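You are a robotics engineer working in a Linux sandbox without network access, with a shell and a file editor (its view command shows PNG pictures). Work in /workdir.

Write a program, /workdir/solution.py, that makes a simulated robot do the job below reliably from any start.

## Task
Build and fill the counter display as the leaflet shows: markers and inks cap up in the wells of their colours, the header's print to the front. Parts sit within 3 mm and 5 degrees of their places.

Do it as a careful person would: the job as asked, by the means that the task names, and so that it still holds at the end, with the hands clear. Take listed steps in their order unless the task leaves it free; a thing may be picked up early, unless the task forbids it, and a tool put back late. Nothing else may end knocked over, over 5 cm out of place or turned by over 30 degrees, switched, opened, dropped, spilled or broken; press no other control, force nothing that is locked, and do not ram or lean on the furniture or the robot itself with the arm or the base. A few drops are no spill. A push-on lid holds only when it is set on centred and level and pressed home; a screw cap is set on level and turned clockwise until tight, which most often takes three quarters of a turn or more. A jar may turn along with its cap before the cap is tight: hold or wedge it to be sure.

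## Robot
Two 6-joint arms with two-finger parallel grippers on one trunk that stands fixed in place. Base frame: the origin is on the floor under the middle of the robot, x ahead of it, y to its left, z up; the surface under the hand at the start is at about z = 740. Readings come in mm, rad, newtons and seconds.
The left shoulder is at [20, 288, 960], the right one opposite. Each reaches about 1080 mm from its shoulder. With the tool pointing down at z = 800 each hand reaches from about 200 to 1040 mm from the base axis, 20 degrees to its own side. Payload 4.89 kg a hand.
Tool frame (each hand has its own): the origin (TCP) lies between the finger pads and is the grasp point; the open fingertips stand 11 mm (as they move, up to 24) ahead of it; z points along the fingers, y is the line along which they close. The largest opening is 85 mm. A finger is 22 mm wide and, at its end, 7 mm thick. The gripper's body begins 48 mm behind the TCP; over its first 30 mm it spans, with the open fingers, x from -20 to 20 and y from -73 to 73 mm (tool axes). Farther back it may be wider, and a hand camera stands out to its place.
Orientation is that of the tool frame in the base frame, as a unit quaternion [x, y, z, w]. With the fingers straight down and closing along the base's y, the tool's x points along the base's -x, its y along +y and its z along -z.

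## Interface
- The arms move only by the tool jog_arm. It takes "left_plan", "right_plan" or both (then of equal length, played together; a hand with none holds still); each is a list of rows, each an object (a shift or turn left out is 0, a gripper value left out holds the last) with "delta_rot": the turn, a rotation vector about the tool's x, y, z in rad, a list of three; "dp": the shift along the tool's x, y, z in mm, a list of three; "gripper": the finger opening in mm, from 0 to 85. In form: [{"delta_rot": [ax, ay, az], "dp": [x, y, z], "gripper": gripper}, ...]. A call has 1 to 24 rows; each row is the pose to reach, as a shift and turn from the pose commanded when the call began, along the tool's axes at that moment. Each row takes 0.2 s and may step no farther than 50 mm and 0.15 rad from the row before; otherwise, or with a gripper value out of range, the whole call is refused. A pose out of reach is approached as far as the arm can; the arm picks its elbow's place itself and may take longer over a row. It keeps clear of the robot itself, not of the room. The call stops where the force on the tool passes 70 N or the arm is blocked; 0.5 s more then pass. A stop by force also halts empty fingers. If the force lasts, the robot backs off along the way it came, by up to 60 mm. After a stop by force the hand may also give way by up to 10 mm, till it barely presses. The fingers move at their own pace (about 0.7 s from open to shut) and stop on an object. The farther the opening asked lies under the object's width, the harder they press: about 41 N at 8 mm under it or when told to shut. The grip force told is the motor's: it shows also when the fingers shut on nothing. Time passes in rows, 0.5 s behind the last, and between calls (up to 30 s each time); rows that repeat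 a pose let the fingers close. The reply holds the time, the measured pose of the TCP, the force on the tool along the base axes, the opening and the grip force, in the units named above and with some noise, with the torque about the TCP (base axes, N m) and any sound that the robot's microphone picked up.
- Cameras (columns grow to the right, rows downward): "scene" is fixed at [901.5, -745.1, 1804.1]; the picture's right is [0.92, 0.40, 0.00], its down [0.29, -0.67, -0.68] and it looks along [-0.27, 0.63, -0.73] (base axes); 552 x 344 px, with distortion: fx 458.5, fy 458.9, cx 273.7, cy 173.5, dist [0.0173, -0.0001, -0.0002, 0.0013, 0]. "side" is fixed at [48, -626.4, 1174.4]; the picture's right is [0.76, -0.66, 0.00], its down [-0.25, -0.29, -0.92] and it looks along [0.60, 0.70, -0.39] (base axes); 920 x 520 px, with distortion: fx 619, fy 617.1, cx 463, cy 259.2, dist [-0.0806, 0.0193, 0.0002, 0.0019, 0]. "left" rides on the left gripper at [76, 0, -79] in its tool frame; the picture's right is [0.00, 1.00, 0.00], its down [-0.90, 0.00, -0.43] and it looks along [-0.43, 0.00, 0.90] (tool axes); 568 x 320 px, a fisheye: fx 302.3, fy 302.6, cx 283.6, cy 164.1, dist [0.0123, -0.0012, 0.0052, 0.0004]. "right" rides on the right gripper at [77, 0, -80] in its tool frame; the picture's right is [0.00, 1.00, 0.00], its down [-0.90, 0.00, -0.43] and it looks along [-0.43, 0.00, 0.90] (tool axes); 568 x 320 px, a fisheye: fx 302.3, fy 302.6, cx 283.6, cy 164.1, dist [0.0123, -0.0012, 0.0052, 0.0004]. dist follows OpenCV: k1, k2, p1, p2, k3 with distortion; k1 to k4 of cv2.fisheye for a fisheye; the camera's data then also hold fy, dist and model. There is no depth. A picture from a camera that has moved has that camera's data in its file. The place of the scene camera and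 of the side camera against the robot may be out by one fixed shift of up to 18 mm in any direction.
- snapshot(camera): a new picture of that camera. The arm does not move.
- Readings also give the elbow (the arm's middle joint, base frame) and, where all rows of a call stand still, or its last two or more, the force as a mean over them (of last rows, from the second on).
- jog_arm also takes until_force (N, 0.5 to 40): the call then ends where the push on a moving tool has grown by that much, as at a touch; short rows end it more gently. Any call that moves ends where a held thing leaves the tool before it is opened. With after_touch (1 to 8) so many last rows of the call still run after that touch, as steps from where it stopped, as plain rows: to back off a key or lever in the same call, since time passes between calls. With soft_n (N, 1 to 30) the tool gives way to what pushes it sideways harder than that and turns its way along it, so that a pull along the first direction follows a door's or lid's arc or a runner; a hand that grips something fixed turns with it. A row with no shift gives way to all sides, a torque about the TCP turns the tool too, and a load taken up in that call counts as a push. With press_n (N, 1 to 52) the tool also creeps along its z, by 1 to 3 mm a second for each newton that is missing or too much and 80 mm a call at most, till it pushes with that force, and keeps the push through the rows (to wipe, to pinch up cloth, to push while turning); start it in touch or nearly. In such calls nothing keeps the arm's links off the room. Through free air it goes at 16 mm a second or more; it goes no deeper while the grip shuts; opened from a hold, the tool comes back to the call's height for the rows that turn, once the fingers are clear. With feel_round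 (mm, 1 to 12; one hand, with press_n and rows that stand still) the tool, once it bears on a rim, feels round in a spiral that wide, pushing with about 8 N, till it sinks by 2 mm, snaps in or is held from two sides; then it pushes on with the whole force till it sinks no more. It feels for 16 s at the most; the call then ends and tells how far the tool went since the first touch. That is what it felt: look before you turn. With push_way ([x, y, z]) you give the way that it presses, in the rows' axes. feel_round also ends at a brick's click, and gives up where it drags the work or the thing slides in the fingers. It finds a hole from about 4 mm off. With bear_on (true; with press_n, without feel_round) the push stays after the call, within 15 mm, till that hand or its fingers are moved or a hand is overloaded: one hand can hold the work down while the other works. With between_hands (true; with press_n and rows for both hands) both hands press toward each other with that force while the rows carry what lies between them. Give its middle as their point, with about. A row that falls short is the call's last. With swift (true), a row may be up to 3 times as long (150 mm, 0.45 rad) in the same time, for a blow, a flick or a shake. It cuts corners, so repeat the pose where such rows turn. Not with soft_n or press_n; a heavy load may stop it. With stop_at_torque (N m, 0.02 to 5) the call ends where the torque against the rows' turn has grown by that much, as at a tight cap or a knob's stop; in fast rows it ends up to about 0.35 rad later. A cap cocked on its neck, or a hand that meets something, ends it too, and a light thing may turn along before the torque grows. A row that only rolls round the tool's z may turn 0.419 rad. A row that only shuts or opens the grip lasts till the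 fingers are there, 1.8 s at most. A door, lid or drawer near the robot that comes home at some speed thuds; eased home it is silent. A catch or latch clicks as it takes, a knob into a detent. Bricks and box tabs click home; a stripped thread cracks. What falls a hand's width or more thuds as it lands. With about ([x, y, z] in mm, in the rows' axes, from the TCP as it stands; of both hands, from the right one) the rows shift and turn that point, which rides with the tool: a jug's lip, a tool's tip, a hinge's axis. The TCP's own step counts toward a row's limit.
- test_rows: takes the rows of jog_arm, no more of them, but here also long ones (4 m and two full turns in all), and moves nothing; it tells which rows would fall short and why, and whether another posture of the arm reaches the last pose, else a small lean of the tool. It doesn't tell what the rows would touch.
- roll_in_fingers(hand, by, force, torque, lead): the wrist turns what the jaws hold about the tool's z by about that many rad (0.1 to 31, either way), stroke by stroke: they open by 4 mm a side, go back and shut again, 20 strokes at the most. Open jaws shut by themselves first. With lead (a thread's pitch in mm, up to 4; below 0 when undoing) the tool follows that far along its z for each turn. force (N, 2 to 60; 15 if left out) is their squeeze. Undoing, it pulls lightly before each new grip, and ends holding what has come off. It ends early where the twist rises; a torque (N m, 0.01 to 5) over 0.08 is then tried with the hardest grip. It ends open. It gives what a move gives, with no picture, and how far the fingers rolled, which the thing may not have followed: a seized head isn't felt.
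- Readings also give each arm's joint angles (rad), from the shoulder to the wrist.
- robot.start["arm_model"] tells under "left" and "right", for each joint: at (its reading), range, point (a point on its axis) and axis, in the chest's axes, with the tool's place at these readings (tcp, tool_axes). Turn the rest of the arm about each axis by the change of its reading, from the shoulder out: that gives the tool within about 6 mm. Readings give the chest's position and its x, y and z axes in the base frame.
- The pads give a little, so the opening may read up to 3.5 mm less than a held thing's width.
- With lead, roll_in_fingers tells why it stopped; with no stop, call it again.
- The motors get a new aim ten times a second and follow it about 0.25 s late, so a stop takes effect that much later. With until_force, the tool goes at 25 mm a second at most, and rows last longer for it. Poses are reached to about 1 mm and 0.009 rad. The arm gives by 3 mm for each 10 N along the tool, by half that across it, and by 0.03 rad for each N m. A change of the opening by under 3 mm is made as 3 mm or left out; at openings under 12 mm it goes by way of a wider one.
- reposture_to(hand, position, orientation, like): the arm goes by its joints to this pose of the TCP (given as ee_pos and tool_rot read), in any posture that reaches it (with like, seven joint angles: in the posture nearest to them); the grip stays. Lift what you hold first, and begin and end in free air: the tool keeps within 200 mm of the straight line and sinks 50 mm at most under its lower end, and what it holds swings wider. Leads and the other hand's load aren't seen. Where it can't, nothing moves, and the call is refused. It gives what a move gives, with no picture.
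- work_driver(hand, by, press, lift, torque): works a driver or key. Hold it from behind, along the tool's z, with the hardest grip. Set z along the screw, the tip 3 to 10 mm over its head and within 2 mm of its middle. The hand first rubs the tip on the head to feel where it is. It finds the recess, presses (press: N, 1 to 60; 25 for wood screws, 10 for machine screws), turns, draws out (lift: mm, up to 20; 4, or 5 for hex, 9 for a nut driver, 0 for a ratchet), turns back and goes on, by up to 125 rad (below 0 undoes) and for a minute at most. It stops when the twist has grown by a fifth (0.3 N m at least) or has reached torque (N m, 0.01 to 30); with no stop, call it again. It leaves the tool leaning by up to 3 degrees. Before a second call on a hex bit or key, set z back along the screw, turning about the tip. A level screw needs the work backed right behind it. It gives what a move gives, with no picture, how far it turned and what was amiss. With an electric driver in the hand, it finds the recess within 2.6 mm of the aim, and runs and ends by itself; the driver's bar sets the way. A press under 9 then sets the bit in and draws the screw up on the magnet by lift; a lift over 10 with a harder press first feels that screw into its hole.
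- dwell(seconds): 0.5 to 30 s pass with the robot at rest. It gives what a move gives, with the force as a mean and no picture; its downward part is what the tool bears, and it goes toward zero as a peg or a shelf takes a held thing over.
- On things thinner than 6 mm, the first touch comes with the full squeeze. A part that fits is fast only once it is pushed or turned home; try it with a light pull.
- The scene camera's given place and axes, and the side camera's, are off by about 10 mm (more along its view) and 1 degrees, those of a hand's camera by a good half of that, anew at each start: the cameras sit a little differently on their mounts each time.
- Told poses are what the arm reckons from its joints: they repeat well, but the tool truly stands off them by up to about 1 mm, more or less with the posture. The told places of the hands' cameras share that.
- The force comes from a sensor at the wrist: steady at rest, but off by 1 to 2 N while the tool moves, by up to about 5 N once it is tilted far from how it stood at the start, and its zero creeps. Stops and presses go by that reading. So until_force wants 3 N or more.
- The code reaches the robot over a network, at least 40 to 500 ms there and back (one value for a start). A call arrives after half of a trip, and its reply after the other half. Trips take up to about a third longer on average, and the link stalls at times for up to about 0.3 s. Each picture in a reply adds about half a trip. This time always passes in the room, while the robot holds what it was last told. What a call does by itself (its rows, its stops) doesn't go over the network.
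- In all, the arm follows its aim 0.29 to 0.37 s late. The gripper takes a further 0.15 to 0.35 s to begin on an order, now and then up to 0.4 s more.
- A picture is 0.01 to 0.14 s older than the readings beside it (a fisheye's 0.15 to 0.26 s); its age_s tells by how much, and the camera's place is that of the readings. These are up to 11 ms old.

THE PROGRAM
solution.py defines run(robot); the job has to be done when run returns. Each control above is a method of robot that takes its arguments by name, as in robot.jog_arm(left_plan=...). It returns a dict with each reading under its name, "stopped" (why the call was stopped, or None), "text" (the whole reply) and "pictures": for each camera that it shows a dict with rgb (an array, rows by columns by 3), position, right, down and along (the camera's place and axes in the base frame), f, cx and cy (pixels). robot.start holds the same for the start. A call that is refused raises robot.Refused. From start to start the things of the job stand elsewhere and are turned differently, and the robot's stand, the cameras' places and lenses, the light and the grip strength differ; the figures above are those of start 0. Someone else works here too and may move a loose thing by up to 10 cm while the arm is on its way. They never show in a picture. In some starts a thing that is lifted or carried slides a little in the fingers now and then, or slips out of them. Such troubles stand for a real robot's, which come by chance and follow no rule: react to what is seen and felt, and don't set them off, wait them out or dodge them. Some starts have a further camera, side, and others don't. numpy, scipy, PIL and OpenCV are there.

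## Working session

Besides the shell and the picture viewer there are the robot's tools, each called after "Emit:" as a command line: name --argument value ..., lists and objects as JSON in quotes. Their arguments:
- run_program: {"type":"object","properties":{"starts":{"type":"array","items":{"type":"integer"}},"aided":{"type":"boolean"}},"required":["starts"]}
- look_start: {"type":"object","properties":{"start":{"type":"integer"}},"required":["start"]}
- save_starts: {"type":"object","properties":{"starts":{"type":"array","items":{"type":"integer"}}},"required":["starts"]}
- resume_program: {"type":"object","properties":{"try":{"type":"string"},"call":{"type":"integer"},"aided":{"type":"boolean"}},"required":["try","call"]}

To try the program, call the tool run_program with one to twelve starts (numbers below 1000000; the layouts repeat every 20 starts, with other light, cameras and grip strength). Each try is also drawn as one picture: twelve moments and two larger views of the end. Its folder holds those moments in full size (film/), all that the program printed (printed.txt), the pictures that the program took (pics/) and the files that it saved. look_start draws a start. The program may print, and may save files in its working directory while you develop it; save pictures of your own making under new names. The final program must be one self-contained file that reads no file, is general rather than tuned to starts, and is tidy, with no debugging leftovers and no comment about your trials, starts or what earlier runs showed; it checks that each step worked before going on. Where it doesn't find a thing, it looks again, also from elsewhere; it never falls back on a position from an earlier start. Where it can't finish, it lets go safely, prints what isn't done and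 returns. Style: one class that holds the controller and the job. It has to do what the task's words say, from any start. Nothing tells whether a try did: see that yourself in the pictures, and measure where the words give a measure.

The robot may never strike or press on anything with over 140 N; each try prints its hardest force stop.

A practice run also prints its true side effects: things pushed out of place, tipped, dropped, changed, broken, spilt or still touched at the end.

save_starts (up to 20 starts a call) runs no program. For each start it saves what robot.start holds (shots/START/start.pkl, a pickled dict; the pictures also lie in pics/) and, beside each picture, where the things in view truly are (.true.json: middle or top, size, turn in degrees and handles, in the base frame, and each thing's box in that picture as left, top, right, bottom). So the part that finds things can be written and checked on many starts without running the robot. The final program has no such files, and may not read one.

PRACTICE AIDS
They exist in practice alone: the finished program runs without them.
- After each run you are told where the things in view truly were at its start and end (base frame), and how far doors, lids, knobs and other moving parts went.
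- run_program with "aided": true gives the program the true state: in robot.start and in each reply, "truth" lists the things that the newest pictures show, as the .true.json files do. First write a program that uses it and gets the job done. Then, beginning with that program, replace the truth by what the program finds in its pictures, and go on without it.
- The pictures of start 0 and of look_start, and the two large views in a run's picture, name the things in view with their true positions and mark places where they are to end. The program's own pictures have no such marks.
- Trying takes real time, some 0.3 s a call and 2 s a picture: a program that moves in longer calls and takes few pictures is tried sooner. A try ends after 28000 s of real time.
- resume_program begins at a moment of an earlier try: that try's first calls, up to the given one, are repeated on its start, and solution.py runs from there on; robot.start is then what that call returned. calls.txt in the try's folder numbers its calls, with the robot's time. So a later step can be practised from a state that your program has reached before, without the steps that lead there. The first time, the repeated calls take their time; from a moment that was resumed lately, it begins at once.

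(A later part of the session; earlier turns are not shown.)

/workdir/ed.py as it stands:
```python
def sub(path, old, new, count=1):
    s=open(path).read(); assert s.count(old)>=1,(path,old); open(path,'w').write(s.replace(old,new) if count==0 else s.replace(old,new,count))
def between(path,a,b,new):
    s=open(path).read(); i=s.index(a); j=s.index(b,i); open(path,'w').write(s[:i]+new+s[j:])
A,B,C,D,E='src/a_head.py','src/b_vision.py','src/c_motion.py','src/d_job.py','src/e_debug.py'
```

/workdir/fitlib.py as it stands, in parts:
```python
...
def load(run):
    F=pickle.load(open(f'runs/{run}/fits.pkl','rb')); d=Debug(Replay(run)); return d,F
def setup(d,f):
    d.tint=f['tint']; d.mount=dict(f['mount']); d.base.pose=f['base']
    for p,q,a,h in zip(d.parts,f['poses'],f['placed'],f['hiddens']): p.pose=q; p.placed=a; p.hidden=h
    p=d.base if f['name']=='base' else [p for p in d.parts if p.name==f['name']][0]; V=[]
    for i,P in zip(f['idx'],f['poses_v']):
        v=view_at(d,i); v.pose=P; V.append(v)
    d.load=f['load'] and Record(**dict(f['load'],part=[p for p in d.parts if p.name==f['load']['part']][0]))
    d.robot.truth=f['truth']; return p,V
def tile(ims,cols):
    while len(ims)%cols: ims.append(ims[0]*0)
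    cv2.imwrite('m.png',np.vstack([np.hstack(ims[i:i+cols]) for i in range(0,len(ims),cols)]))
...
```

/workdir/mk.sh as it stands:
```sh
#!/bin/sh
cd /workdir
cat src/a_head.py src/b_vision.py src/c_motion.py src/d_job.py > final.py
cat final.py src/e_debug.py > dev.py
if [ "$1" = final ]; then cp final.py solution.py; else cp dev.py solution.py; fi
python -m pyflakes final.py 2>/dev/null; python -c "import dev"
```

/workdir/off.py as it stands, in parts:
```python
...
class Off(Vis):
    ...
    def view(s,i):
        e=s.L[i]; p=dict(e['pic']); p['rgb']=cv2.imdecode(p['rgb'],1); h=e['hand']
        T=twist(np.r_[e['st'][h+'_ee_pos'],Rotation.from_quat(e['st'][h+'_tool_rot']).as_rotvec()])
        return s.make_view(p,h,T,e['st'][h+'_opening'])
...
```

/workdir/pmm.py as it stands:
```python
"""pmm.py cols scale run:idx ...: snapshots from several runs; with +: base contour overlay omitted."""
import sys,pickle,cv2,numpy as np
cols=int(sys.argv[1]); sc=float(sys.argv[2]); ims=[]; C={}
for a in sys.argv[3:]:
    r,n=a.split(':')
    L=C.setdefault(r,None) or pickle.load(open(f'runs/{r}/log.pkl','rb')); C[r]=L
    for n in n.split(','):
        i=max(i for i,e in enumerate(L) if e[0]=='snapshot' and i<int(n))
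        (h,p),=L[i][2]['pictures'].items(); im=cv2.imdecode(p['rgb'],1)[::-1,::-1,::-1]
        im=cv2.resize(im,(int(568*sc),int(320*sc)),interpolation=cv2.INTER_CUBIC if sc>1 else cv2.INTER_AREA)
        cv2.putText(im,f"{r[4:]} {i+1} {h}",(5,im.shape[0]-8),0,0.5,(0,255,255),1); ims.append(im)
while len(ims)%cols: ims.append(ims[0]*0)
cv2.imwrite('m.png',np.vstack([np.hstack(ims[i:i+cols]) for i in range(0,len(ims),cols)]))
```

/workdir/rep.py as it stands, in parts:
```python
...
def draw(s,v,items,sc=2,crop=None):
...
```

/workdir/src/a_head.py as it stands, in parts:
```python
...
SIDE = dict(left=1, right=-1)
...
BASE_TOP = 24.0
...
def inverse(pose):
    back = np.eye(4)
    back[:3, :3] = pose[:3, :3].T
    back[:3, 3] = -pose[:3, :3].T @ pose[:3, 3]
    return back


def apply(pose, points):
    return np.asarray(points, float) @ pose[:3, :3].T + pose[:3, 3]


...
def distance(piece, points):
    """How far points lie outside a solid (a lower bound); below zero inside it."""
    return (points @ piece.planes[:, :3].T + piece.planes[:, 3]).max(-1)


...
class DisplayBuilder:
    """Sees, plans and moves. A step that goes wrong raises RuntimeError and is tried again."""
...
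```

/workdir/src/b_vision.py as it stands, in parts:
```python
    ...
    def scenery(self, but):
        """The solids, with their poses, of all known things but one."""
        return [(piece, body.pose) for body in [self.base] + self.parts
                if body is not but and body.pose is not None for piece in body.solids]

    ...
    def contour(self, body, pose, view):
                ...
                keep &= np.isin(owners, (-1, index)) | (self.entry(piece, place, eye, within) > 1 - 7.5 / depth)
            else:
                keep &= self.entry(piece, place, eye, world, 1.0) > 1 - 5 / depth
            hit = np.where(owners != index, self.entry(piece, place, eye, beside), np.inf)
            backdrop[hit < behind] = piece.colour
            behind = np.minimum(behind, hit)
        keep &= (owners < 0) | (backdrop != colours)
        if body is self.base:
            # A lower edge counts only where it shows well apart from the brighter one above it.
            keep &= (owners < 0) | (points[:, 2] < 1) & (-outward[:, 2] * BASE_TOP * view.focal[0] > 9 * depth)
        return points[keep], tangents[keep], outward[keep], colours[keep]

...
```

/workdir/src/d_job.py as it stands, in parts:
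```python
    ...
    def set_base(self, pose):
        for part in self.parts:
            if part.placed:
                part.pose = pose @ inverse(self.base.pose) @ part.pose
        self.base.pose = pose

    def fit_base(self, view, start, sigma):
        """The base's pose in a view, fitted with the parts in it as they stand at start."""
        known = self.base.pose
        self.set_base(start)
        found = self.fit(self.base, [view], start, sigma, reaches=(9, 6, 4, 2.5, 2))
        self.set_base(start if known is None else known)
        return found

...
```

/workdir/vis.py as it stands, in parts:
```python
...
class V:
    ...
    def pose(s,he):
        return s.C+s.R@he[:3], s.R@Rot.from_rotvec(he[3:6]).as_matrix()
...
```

View /workdir/m.png

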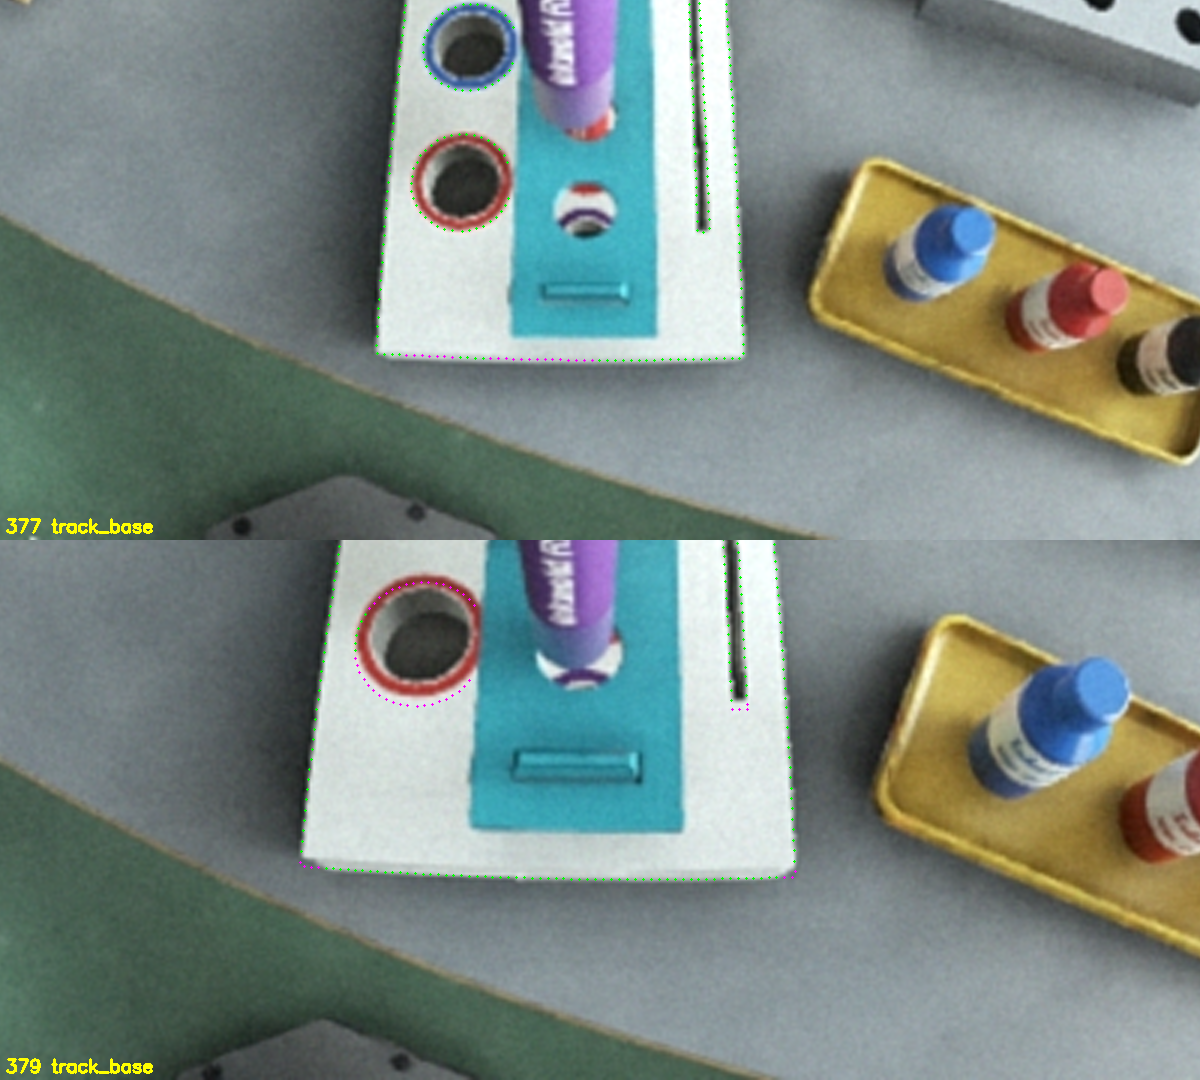

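```bash
cd /workdir && sleep 200; cat snap.log | grep start; python -c "
from fitlib import *
d,F=load('014_start107'); f=[f for f in F if f['n']==406][0]
for t in f['truth']:
    if 'purple' in t['name'] or 'base' in t['name']: print(t)
"; grep -h 'INSTALL second cheek' -A25 runs/014_start101/trace.txt | head -40; echo; awk '/INSTALL first/,/DONE first/' runs/014_start114/trace.txt;  echo; awk '/INSTALL bridge/,/DONE bridge/' runs/014_start115/trace.txt
```

```text
014_start17 162
014_start42 175
014_start100 168
014_start101 179
014_start105 162
014_start108 172
014_start110 167
014_start112 162
014_start114 166
{'name': 'white display base', 'centre': [508.0, -111.0, 752.0], 'size': [260.0, 140.0, 24.0], 'yaw': -162.0, 'tilt': 0, 'foot_top_z': [740.0, 764.0]}
{'name': 'purple refill marker', 'centre': [422.0, -148.0, 891.0], 'size': [19.0, 19.0, 135.0], 'yaw': -72.0, 'tilt': 9, 'foot_top_z': [823.0, 959.0]}
[118 198s] INSTALL second cheek
[120 198s]   grasp left [432. 327. 773. -90.  47.  -1.] 0.1
[123 204s]    follow second cheek NONE 0.0 0 True err [-138.5  138.6  -29.2] tilt 92.3/0
[123 204s] CLEAR
[136 222s]    base left 0.58 179 [460.4 -68.9 740. ] 91.0
[136 222s]    base left 0.71 20 [461.6 -68.8 740. ] 91.0
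[136 222s]    confirm second cheek NONE 0.0 0 False err [-121.3 -161.     0.7] tilt 0.0/0
[136 222s]    search second cheek 20 0.8 32 err [ 1.2 -0.7 -0. ] tilt 0.3/0
[138 222s]   grasp left [571. 204. 800.   1. -10.  -0.] 0.1
[142 230s]    follow second cheek 1 0.97 29 err [ 1.2 -0.8 -0. ] tilt 0.3/0
[146 243s]    follow second cheek 1 0.88 89 err [-0.2 -0.4 -0.6] tilt 0.6/0
[149 247s]    follow second cheek 1 0.97 142 err [ 0.4 -0.4 -1. ] tilt 0.6/0
[151 251s]   push [0.1 0.1 0.1]
[153 254s]    measure_grip second cheek 1 0.92 136 err [ 0.  -0.3 -1.6] tilt 0.8/0
[153 254s]    measure_grip second cheek 11 0.93 137 err [ 0.  -0.3 -1.6] tilt 0.8/0
[153 254s]    slide 0.3 [ 9.   0.  56.2] y 0.06
[157 259s]    base left 1.0 331 [460.4 -69.9 739.6] 91.1
[157 259s]    measure_grip second cheek 1 0.8 117 err [ 0.5 -1.  -1.4] tilt 0.1/1
[157 259s]    measure_grip second cheek 11 0.8 117 err [ 0.5 -1.  -1.3] tilt 0.1/1
[157 259s]    slide -0.0 [ 9.   0.6 55.8] y 0.71
[160 266s]    base left 0.93 324 [460.1 -69.6 739.2] 91.1
[160 266s]    measure_grip second cheek 1 0.76 112 err [ 0.7 -0.4 -1.7] tilt 0.2/1
[160 266s]    measure_grip second cheek 11 0.76 112 err [ 0.7 -0.4 -1.7] tilt 0.2/1
[160 266s]    slide 1.0 [ 9.3  0.7 56.8] y 0.82
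[161 270s]   touch [-0.1 -0.7  6.1] [-0.7, 0.3, 0.9] 
[162 270s]    base left 0.82 284 [460.3 -69.6 739.2] 91.0

[67 111s] INSTALL first cheek
[69 111s]   grasp left [571. 295. 800.  -0. -10.   0.] 0.1
[73 127s]    follow first cheek 1 0.9 28 err [ 1.1 -0.3 -0.1] tilt 0.2/0
[78 143s]    follow first cheek 1 0.94 91 err [ 0.   0.2 -0.1] tilt 0.2/0
[81 148s]    follow first cheek 1 0.94 133 err [ 0.2  0.2 -0.4] tilt 0.3/0
[83 153s]   push [0.1 0.  0.3]
[85 156s]    measure_grip first cheek 1 0.84 116 err [ 0.4  0.  -0.7] tilt 0.5/0
[85 156s]    measure_grip first cheek 11 0.84 116 err [ 0.4  0.  -0.7] tilt 0.5/0
[85 156s]    slide 0.1 [ 9.9  0.1 55.4] y 0.31
[90 168s]    base left 1.0 540 [555.  -39.8 739.8] 126.2
[90 168s]    measure_grip first cheek 1 0.63 87 err [ 0.4 -0.8 -1.2] tilt 0.6/1
[90 168s]    measure_grip first cheek 11 0.64 88 err [ 0.4 -0.8 -1.2] tilt 0.6/1
[90 168s]    slide 1.1 [ 9.5 -0.1 56.5] y -0.05
[93 173s]    base left 1.0 543 [554.9 -40.1 739.8] 126.3
[93 173s]    measure_grip first cheek 1 0.71 99 err [ 0.  -0.7 -1.6] tilt 0.7/1
[93 173s]    measure_grip first cheek 11 0.71 99 err [-0.  -0.7 -1.6] tilt 0.7/1
[93 173s]    slide 1.1 [10.  -0.5 56.4] y -0.41
[96 181s]   notouch [-0.2 -0.7  5.6] [-2.0, 1.5, 13.6] 
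[97 181s]    base left 1.0 616 [554.8 -39.8 739.6] 126.3
[102 188s]    confirm first cheek 1 0.67 162 err [ 0.1 -0.4 -1.4] tilt 0.5/0
[102 188s]    confirm first cheek 2 0.64 194 err [ 0.2 -0.5 16.4] tilt 0.9/0
[102 188s] CLEAR
[115 212s]    base right 0.86 569 [555.1 -39.2 740.1] 126.2
[115 212s]    base right 0.88 526 [555.1 -39.5 740.2] 126.2
[115 212s]    confirm first cheek 1 0.9 63 err [ 0.4 -0.2  0.2] tilt 0.1/0
[115 212s]    confirm first cheek 2 0.69 73 err [ 0.3 -0.2 16.8] tilt 1.7/0
[115 212s] DONE first cheek 1 [0.  0.  0.1] [0.    0.114]

[133 194s] INSTALL bridge
[135 194s]   grasp left [429. 355. 768.  90.   0.   0.] 0.1
[138 198s]    follow bridge 1 0.93 427 err [-0.4  0.2 -0.6] tilt 0.3/0
[144 207s]    follow bridge 1 0.87 415 err [ 0.   0.6 -1.1] tilt 0.2/0
[147 211s]    follow bridge 1 0.75 305 err [-0.1  0.8 -1.5] tilt 0.1/0
[149 214s]   push [-0.4  0.1 -0.5]
[150 215s] CLEAR
[163 233s]    base left 0.93 368 [498.   48.1 739.8] 45.3
[163 233s]    base left 0.75 136 [498.3  47.9 740.1] 45.3
[163 233s]    confirm bridge NONE 0.0 0 False err [  59.9 -299.8   55.8] tilt 0.0/0
[163 233s]    search bridge 20 0.87 541 err [-0.8 -0.3 -0.3] tilt 0.2/0
[165 233s]   grasp left [430. 355. 768.  90.  -0.   0.] 0.1
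[169 244s]    follow bridge 1 0.99 271 err [-0.5 -0.5 -0.4] tilt 0.1/0
[174 259s]    follow bridge 1 0.84 402 err [ 0.2  0.2 -0.8] tilt 0.1/0
[177 264s]    follow bridge 1 0.76 306 err [ 0.4  0.7 -1.4] tilt 0.1/0
[179 266s]   push [-0.2  0.2 -0.1]
[181 269s]    measure_grip bridge 1 0.58 209 err [ 0.4  0.9 -1.7] tilt 0.1/0
[181 269s]    measure_grip bridge 11 0.61 220 err [ 0.4  0.8 -1.7] tilt 0.1/0
[181 269s]    slide -0.1 [-0.1 -0.3 12.7] y -0.31
[185 274s]    base left 1.0 186 [499.4  47.7 739. ] 45.5
[185 274s]    measure_grip bridge 1 0.7 253 err [-0.   0.3 -1.7] tilt 0.1/0
[185 274s]    measure_grip bridge 11 0.7 253 err [-0.   0.3 -1.7] tilt 0.1/0
[185 274s]    slide 0.0 [-0.1  0.7 12.8] y 0.74
[188 278s]    base left 1.0 273 [499.4  47.4 739. ] 45.4
[188 278s]    measure_grip bridge 1 0.66 241 err [-0.3  0.3 -1.8] tilt 0.1/0
[188 278s]    measure_grip bridge 11 0.66 240 err [-0.3  0.3 -1.8] tilt 0.1/0
[188 278s]    slide -0.0 [ 0.2  0.5 12.8] y 0.46
[189 282s]   touch [-0.2 -0.5  5.5] [0.4, -0.6, 0.9] 
[190 282s]    base left 1.0 379 [499.5  47.4 739.1] 45.4
[195 287s]    confirm bridge 1 0.79 708 err [ 0.2  1.1 -1.4] tilt 0.3/0
[195 287s]    confirm bridge NONE 0.32 280 True err [0.4 1.4 8.1] tilt 0.0/0
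[195 287s] DONE bridge 1 [-0.4 -0.  -0.5] [ 0.228 -0.057]
```

```bash
cd /workdir && awk '/\[470 719s\]/,0' runs/014_start103/trace.txt | cut -c1-130 | head -50; python pmm.py 3 0.8 014_start103:471,477,482,487,500,520
```

```text
[470 719s]    base right 0.71 184 [587.3 -50.2 740.1] -167.3
[470 719s]    base right 0.64 74 [587.5 -49.9 740.1] -167.3
[470 719s]    confirm purple marker NONE 0.0 0 False err [-162.4  324.3   28.4] tilt 0.0/89
[470 719s]    search purple marker 13 0.54 102 err [  5.3   1.7 -17.5] tilt 86.4/89
[470 719s]    search purple marker 15 0.75 148 err [ 2.3 -0.5 -5.2] tilt 86.3/89
[470 719s]    search purple marker 13 0.82 161 err [ 0.5 -0.9 -0.8] tilt 89.4/89
[472 719s]   grasp right [ 717. -413.  801.  -10.   44.    0.] 0.2
[476 731s]    follow purple marker 1 0.79 86 err [-1.  -0.3 -0.8] tilt 89.5/89
[484 748s]    follow purple marker 1 0.94 205 err [ 0.3 -0.2 -0.9] tilt 89.4/89
[487 753s]    follow purple marker 1 0.82 222 err [ 0.4 -0.1 -0.9] tilt 89.3/89
[489 756s]   push [-0.2 -0.8  0.4]
[491 759s]    measure_grip purple marker 1 0.88 165 err [ 0.2  0.4 -1.7] tilt 89.3/89
[491 759s]    measure_grip purple marker 11 0.88 169 err [ 0.1  0.5 -2.2] tilt 89.5/89
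[491 759s]    slide 0.5 [70.1 -0.7 94.8] y -0.36
[493 762s] CLEAR
[506 778s]    base right 0.73 194 [587.  -50.3 740. ] -167.4
[506 778s]    base right 0.67 71 [587.2 -50.2 740.2] -167.4
[506 778s]    confirm purple marker NONE 0.0 0 False err [-156.8  335.4   28.3] tilt 0.0/89
[506 778s]    search purple marker 16 0.44 75 err [ 14.1   4.6 -30.6] tilt 87.5/89
[506 778s]    search purple marker 18 0.43 71 err [ 17.8   3.9 -27.6] tilt 93.2/89
[506 778s]    search purple marker 20 0.59 107 err [ 3.7  0.4 -7.2] tilt 87.8/89
[506 778s]    search purple marker 19 0.6 107 err [ 2.   0.1 -2.8] tilt 90.4/89
[507 788s] CLEAR
[515 795s]    base right 0.67 166 [587.3 -50.3 740. ] -167.3
[515 795s]    base right 0.69 64 [587.  -50.4 740.1] -167.5
[515 795s]    confirm purple marker NONE 0.21 15 False err [-156.5  335.3   28.3] tilt 0.0/89
[515 795s]    search purple marker 17 0.47 79 err [ 17.3   5.7 -33.3] tilt 88.8/89
[515 795s]    search purple marker 20 0.51 91 err [ 4.5  0.5 -7.1] tilt 87.8/89
[515 795s]    search purple marker 19 0.6 105 err [ 2.3  0.1 -2.8] tilt 90.7/89
[516 803s] CLEAR
[524 811s]    base right 0.67 161 [587.3 -50.4 739.9] -167.3
[524 811s]    base right 0.6 55 [587.1 -50.5 740.1] -167.5
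[524 811s]    confirm purple marker NONE 0.0 0 False err [-156.4  335.1   28.3] tilt 0.0/89
[524 811s]    search purple marker 18 0.46 77 err [ 16.6   5.8 -33.2] tilt 88.3/89
[524 811s]    search purple marker 20 0.59 105 err [ 4.2  0.3 -7.2] tilt 87.5/89
[524 811s]    search purple marker 18 0.6 106 err [ 2.3 -0.2 -2.9] tilt 90.7/89
[525 819s] CLEAR
[533 826s]    base right 0.67 171 [587.5 -50.2 740. ] -167.4
[533 826s]    base right 0.68 63 [587.5 -50.3 740.1] -167.5
[533 826s]    confirm purple marker NONE 0.0 0 False err [-156.2  335.4   28.4] tilt 0.0/89
[533 826s]    search purple marker 17 0.53 90 err [ 15.4   5.9 -31.7] tilt 87.6/89
[533 826s]    search purple marker 20 0.51 90 err [ 4.1  0.6 -7.1] tilt 87.5/89
[533 826s]    search purple marker 18 0.6 108 err [ 1.8 -0.  -2.2] tilt 90.2/89
[534 834s] CLEAR
```

View /workdir/m.png

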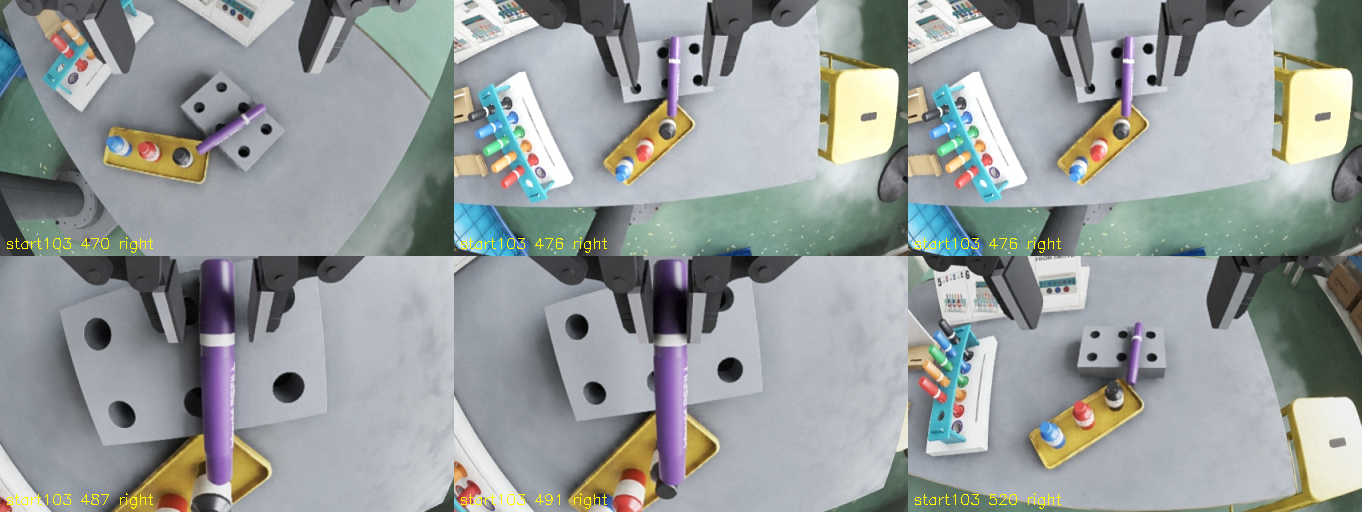

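```bash
cd /workdir && cat > tb.py <<'EOF'
"""Base-tracking accuracy over the recorded tries with the present code."""
from fitlib import *
import glob
from multiprocessing import Pool
def work(run):
    d,F=load(run); R=[]; ref={}
    for f in F:
        if f['name']!='base' or f['who']!='track_base': continue
        p,V=setup(d,f); t=[t for t in f['truth'] if 'base' in t['name']]
        if not t: continue
        r=DisplayBuilder.fit_base(d,V[0],f['start'],f['sigma']); t=t[0]
        own=bool(f['load'] and f['load']['hand']==V[0].hand)
        R.append((run,f['n'],V[0].hand,own,f['load'] and f['load']['part'],r.share,r.count,r.pose[:2,3]-t['centre'][:2],f['result'][:2,3]-t['centre'][:2],f['share']))
    out=[]
    for h in SIDE:
        Q=[r for r in R if r[2]==h and r[5]>0.62]; m=np.median([r[7] for r in Q],0)
        out+=[r[:7]+(np.linalg.norm(r[7]-m),np.linalg.norm(r[8]-m),r[9]) for r in R if r[2]==h]
    return out
if __name__=='__main__':
    runs=[p.split('/')[1] for p in sorted(glob.glob('runs/01[4-9]*/fits.pkl'))]
    R=sum(Pool(2).map(work,runs),[])
    for own in (True,False):
        Q=[r for r in R if r[3]==own]
        print(own,len(Q),'new',np.percentile([r[7] for r in Q],[50,90,99,100]),'old',np.percentile([r[8] for r in Q],[50,90,99,100]),'share',np.percentile([r[5] for r in Q],[0,1,10,50]))
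    for r in R:
        if r[7]>1.4 or r[5]<0.72: print(r[0][4:],*r[1:5],f'{r[5]:.2f} {r[6]} e{r[7]:.1f} old e{r[8]:.1f} {r[9]:.2f}')
EOF
python - <<'EOF'
from ed import *
sub(B,'''            # A lower edge counts only where it shows well apart from the brighter one above it.
            keep &= (owners < 0) | (points[:, 2] < 1) & (-outward[:, 2] * BASE_TOP * view.focal[0] > 9 * depth)
''','''            # The upper and lower edge of a side face that shows narrow can't be told apart.
            face = -outward[:, 2] * BASE_TOP * view.focal[0] / depth
            inner = (abs(points[:, :2]) < (129, 69)).all(1)
            keep &= inner | (owners < 0) & (face < 0.3) | ((owners < 0) | (points[:, 2] < 1)) & (face > 9)
''')
EOF
./mk.sh; time python tb.py
```

```text
True 468 new [0.36 0.91 1.65 1.79] old [0.39 1.07 3.27 3.65] share [0.59 0.63 0.79 1.  ]
False 48 new [0.57 1.01 1.52 1.63] old [0.62 1.52 2.15 2.44] share [0.   0.18 0.65 0.88]
start100 446 right True blue ink 0.71 491 e0.9 old e0.9 0.71
start100 482 right True red ink 0.70 385 e0.9 old e0.9 0.70
start101 136 left False None 0.49 130 e1.0 old e0.9 0.58
start101 136 left False None 0.00 0 e0.6 old e1.8 0.71
start101 645 left True header 0.71 162 e1.5 old e1.5 0.71
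start103 144 left True second cheek 0.71 257 e0.7 old e0.7 0.71
start103 147 left True second cheek 0.63 217 e0.6 old e0.6 0.63
start105 96 left True first cheek 0.70 231 e0.1 old e0.1 0.70
start105 101 left True first cheek 0.66 207 e0.2 old e0.2 0.66
start107 128 left True second cheek 0.76 253 e1.4 old e1.4 0.76
start107 132 left True second cheek 0.66 221 e1.7 old e1.7 0.66
start108 416 right True black ink 0.93 607 e1.5 old e1.5 0.93
start108 446 right True blue ink 0.99 311 e1.6 old e1.6 0.96
start108 451 right True blue ink 0.95 673 e1.7 old e1.7 0.95
start108 481 right True red ink 0.99 288 e1.6 old e1.6 1.00
start108 486 right True red ink 0.95 559 e1.6 old e1.6 0.95
start108 490 right True red ink 0.90 491 e1.6 old e1.6 0.90
start108 533 right False header 0.69 145 e1.4 old e1.5 0.64
start110 409 right True black ink 0.68 514 e1.5 old e1.5 0.68
start110 415 right True black ink 0.63 437 e1.8 old e1.8 0.63
start110 449 right True blue ink 0.65 476 e1.4 old e1.4 0.65
start110 453 right True blue ink 0.59 433 e1.5 old e1.5 0.59
start110 480 right True red ink 0.64 373 e1.6 old e1.6 0.64
start110 486 right True red ink 0.60 335 e1.7 old e1.7 0.60
start114 531 right False header 0.63 157 e0.5 old e0.5 0.63
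start115 92 left True first cheek 0.69 248 e0.3 old e0.3 0.69
start115 94 left True first cheek 0.64 219 e0.4 old e0.4 0.64
start115 163 left False None 0.93 368 e1.6 old e1.6 0.93
start115 163 left False None 0.67 92 e1.0 old e1.2 0.75
start115 464 right True blue ink 0.72 519 e0.9 old e0.9 0.72
start115 468 right True blue ink 0.70 508 e0.9 old e0.9 0.70
start115 498 right True red ink 0.66 413 e1.0 old e1.0 0.66
start115 502 right True red ink 0.59 332 e1.0 old e1.0 0.59
start17 156 left True bridge 0.69 155 e0.4 old e0.4 0.69
start17 532 right False header 0.71 145 e0.6 old e0.6 0.71
start42 498 right False header 0.66 212 e0.6 old e0.6 0.66
start42 506 right False header 0.38 91 e0.8 old e0.8 0.38
start42 514 right False header 0.51 121 e0.8 old e0.8 0.51
real	0m27.065s
user	0m51.793s
sys	0m0.730s
```

```bash
cd /workdir && cat > sb.py <<'EOF'
from fitlib import *
ims=[]
for a in sys.argv[1:]:
    r,n=a.split(':'); d,F=load(r); f=[f for f in F if f['n']==int(n) and f['name']=='base'][-1]; p,V=setup(d,f)
    q=DisplayBuilder.fit_base(d,V[0],f['start'],f['sigma']); d.set_base(q.pose)
    im=draw(d,V[0],[(p,q.pose)],2,(84,0,484,320)); cv2.putText(im,f"{a[4:]} {q.share:.2f}",(5,im.shape[0]-8),0,0.6,(0,255,255),2); ims.append(im)
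tile(ims,2)
EOF
python sb.py 014_start103:147 014_start110:486 014_start115:502 014_start42:506
```

```text
(no output)
```

View /workdir/m.png

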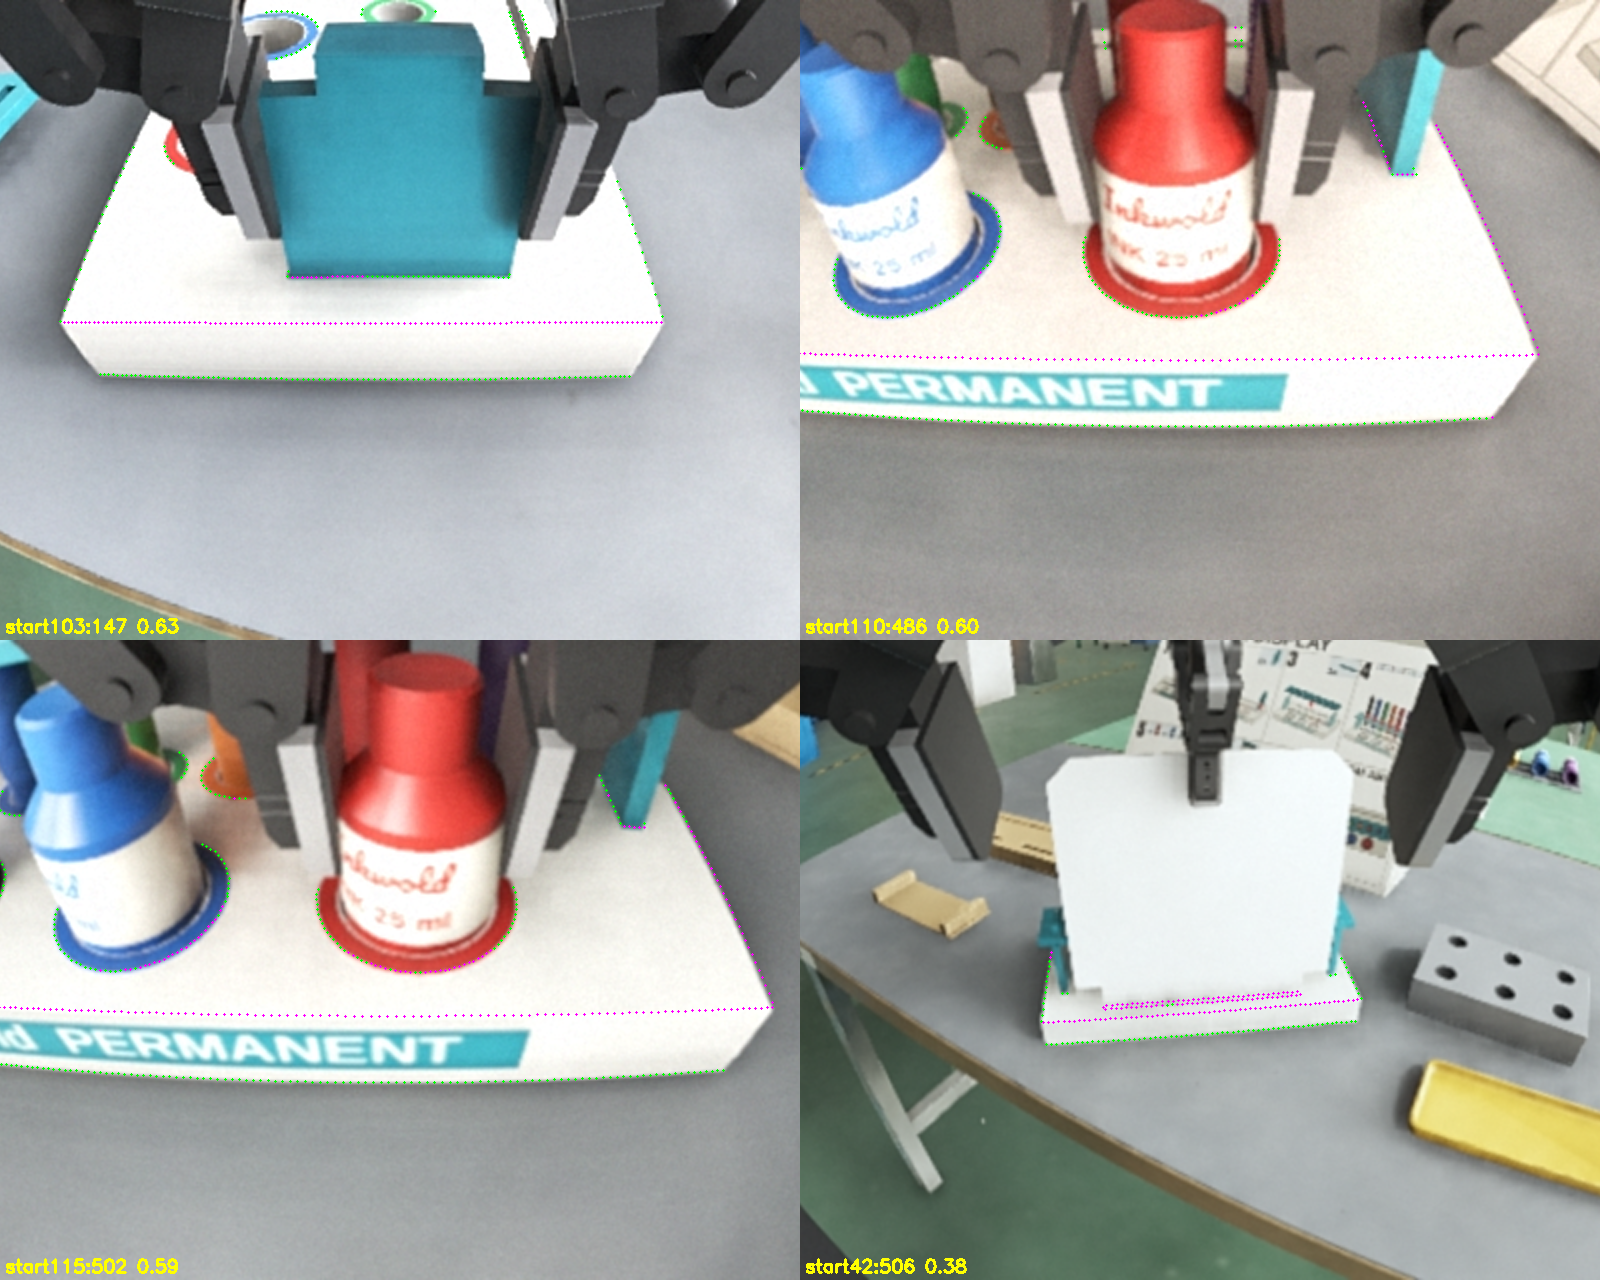

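```bash
cd /workdir && python - <<'EOF'
from ed import *
between(B,'''        if body is self.base:
''','''        return points[keep], tangents''','''        if body is self.base:
            # A side face is as white as the top, so only its lower edge counts, and only if it shows wide.
            face = -outward[:, 2] * BASE_TOP * view.focal[0] / depth
            inner = (abs(points[:, :2]) < (129, 69)).all(1)
            keep &= inner | (owners < 0) & (face < 0.3) | (points[:, 2] < 1) & (face > 9)
            for piece, place in self.scenery(body):
                if piece.colour == "white":
                    keep &= distance(piece, apply(inverse(place), world)) > 3
''')
EOF
./mk.sh; time python tb.py; sed -n 44,60p src/b_vision.py
```

```text
True 468 new [0.35 0.89 1.65 1.71] old [0.39 1.03 3.27 3.65] share [0.69 0.79 0.95 1.  ]
False 48 new [0.61 1.06 1.49 1.5 ] old [0.61 1.52 2.15 2.44] share [0.   0.23 0.73 0.96]
start101 136 left False None 0.48 122 e1.0 old e0.9 0.58
start101 136 left False None 0.00 0 e0.6 old e1.8 0.71
start101 645 left True header 0.99 161 e1.4 old e1.4 0.71
start107 128 left True second cheek 0.98 229 e1.5 old e1.4 0.76
start107 132 left True second cheek 1.00 220 e1.7 old e1.7 0.66
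start108 416 right True black ink 0.98 507 e1.5 old e1.5 0.93
start108 446 right True blue ink 0.99 311 e1.6 old e1.6 0.96
start108 451 right True blue ink 1.00 534 e1.7 old e1.7 0.95
start108 481 right True red ink 0.99 288 e1.6 old e1.6 1.00
start108 486 right True red ink 1.00 439 e1.7 old e1.6 0.95
start108 490 right True red ink 1.00 399 e1.6 old e1.6 0.90
start108 533 right False header 0.84 123 e1.5 old e1.5 0.64
start110 100 left True first cheek 0.70 164 e0.4 old e0.7 0.79
start110 409 right True black ink 0.85 511 e1.5 old e1.5 0.68
start110 415 right True black ink 0.79 438 e1.7 old e1.7 0.63
start110 453 right True blue ink 0.80 435 e1.4 old e1.4 0.59
start110 480 right True red ink 0.85 375 e1.5 old e1.5 0.64
start110 486 right True red ink 0.81 337 e1.6 old e1.7 0.60
start115 163 left False None 0.93 309 e1.5 old e1.6 0.93
start115 163 left False None 0.67 92 e1.0 old e1.2 0.75
start17 156 left True bridge 0.69 155 e0.4 old e0.4 0.69
start42 506 right False header 0.52 91 e0.7 old e0.7 0.38
start42 514 right False header 0.70 121 e0.6 old e0.6 0.51
        hit = np.full(len(points), np.inf)
        middle = piece.middle - start
        near = middle @ middle - (unit(rays) @ middle) ** 2 < (piece.radius + grown) ** 2
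        if near.any():
            outside = piece.planes[:, :3] @ start + piece.planes[:, 3] - grown
            rate = rays[near] @ piece.planes[:, :3].T + 1e-12
            reach = -outside / rate
            first = np.where(rate < 0, reach, 0).max(1)
            last = np.where(rate > 0, reach, np.inf).min(1)
            hit[near] = np.where((first < last) & (last > 0), first, np.inf)
        return hit

    def scenery(self, but):
        """The solids, with their poses, of all known things but one."""
        return [(piece, body.pose) for body in [self.base] + self.parts
                if body is not but and body.pose is not None for piece in body.solids]

real	0m29.735s
user	0m57.126s
sys	0m0.739s
```

```bash
cd /workdir && python - <<'EOF'
import pickle,numpy as np
for run,a,b,h,nm in (('014_start115',147,152,'left','bridge'),('014_start103',487,495,'right','purple')):
    L=pickle.load(open(f'runs/{run}/log.pkl','rb'))
    for i in range(a,b):
        n,kw,r=L[i]
        if 'time_s' in r and h+'_ee_pos' in r:
            t=[(t['centre'],t['tilt']) for t in r.get('truth',[]) if nm in t['name']]
            print(i,n,len(kw.get(h+'_plan',[])),r['time_s'],r[h+'_ee_pos'],r[h+'_opening'],r[h+'_finger_force'],r[h+'_contact_force'],r['stopped'],[ (k,v) for k,v in r.items() if 'sound' in k or 'heard' in k],t)
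print(L[492][2].keys())
EOF
grep -n "" runs/014_start103/calls.txt | sed -n 489,495p | cut -c1-300; grep -c . runs/014_start103/calls.txt; grep -h "slid[0-9]" runs/01[134]*/printed.txt | head -20
```

```text
147 jog_arm 1 212.6 [430.5, 355.5, 767.0] 47.5 29.7 [0.0, 0.0, 0.6] None [] [([430.0, 355.0, 759.0], 0)]
148 jog_arm 1 213.6 [430.4, 355.5, 767.0] 47.5 29.8 [-0.1, -0.3, 0.4] None [] [([430.0, 355.0, 759.0], 0)]
149 jog_arm 10 215.2 [429.9, 355.2, 791.1] 38.9 0.1 [-0.1, -0.2, 0.2] stopped in row 6 (left hand): the held thing left the tool; the commanded pose is now the measured one [] [([431.0, 355.0, 759.0], 0)]
150 jog_arm 1 216.7 [429.9, 355.2, 791.6] 54.8 0.1 [0.2, -0.4, 0.2] None [] [([431.0, 355.0, 759.0], 0)]
151 jog_arm 1 217.7 [429.9, 355.2, 791.6] 54.8 0.0 [0.2, -0.4, 0.0] None [] [([431.0, 355.0, 759.0], 0)]
487 jog_arm 1 755.3 [717.4, -411.1, 801.5] 18.3 27.3 [1.3, -3.0, -0.4] None [] [([669.0, -403.0, 785.0], 89)]
488 jog_arm 1 756.3 [717.4, -411.1, 801.5] 18.3 27.3 [1.3, -3.2, -0.2] None [] [([669.0, -403.0, 785.0], 89)]
489 jog_arm 10 759.1 [717.5, -410.9, 841.2] 18.3 27.8 [0.9, -3.0, -1.1] None [] [([669.0, -403.0, 825.0], 89)]
492 jog_arm 8 761.6 [717.2, -411.0, 938.8] 8.4 0.0 [1.6, -2.5, -1.2] stopped in row 4 (right hand): the held thing left the tool; the commanded pose is now the measured one [] [([663.0, -414.0, 785.0], 89)]
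493 jog_arm 1 763.2 [717.5, -411.0, 938.8] 24.4 0.0 [1.4, -2.1, -1.3] None [] [([663.0, -414.0, 785.0], 89)]
494 jog_arm 1 764.2 [717.5, -411.0, 938.8] 24.4 0.1 [1.3, -2.1, -1.4] None [] [([663.0, -414.0, 785.0], 89)]
dict_keys(['stopped', 'time_s', 'left_ee_pos', 'left_tool_rot', 'left_contact_force', 'left_moment', 'left_opening', 'left_finger_force', 'left_joint angles', 'left_elbow', 'right_ee_pos', 'right_tool_rot', 'right_contact_force', 'right_moment', 'right_opening', 'right_finger_force', 'right_joint angles', 'right_elbow', "right joints allow a turn about the tool's z of", 'chest position', 'chest axes', 'stopped in row 4 (right hand)', 'truth', 'pictures'])
489:489 759.1 s jog_arm
490:490 759.3 s snapshot
491:491 760.2 s test_rows
492:492 761.6 s jog_arm
493:493 763.2 s jog_arm
494:494 764.2 s jog_arm
495:495 766.7 s jog_arm
533
first cheek tries 1 slid5
bridge tries 1 slid5 slid5
header tries 2 slid28
first cheek tries 1 slid6 slid6
bridge tries 1 slid6 slid6
header tries 1 slid4 feel-15 lean2.5 lean-1.1
bridge tries 1 slid5 slid5
red marker tries 1 slid12
purple marker tries 1 feel-3 feel-3 slid38
header tries 1 slid9 slid10 slid11
first cheek tries 1 slid7
bridge tries 1 slid4
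first cheek tries 1 slid4
red marker tries 1 slid4
header tries 2 slid4 slid8 slid9 lean-2.3 lean-1.6 lean0.5
```

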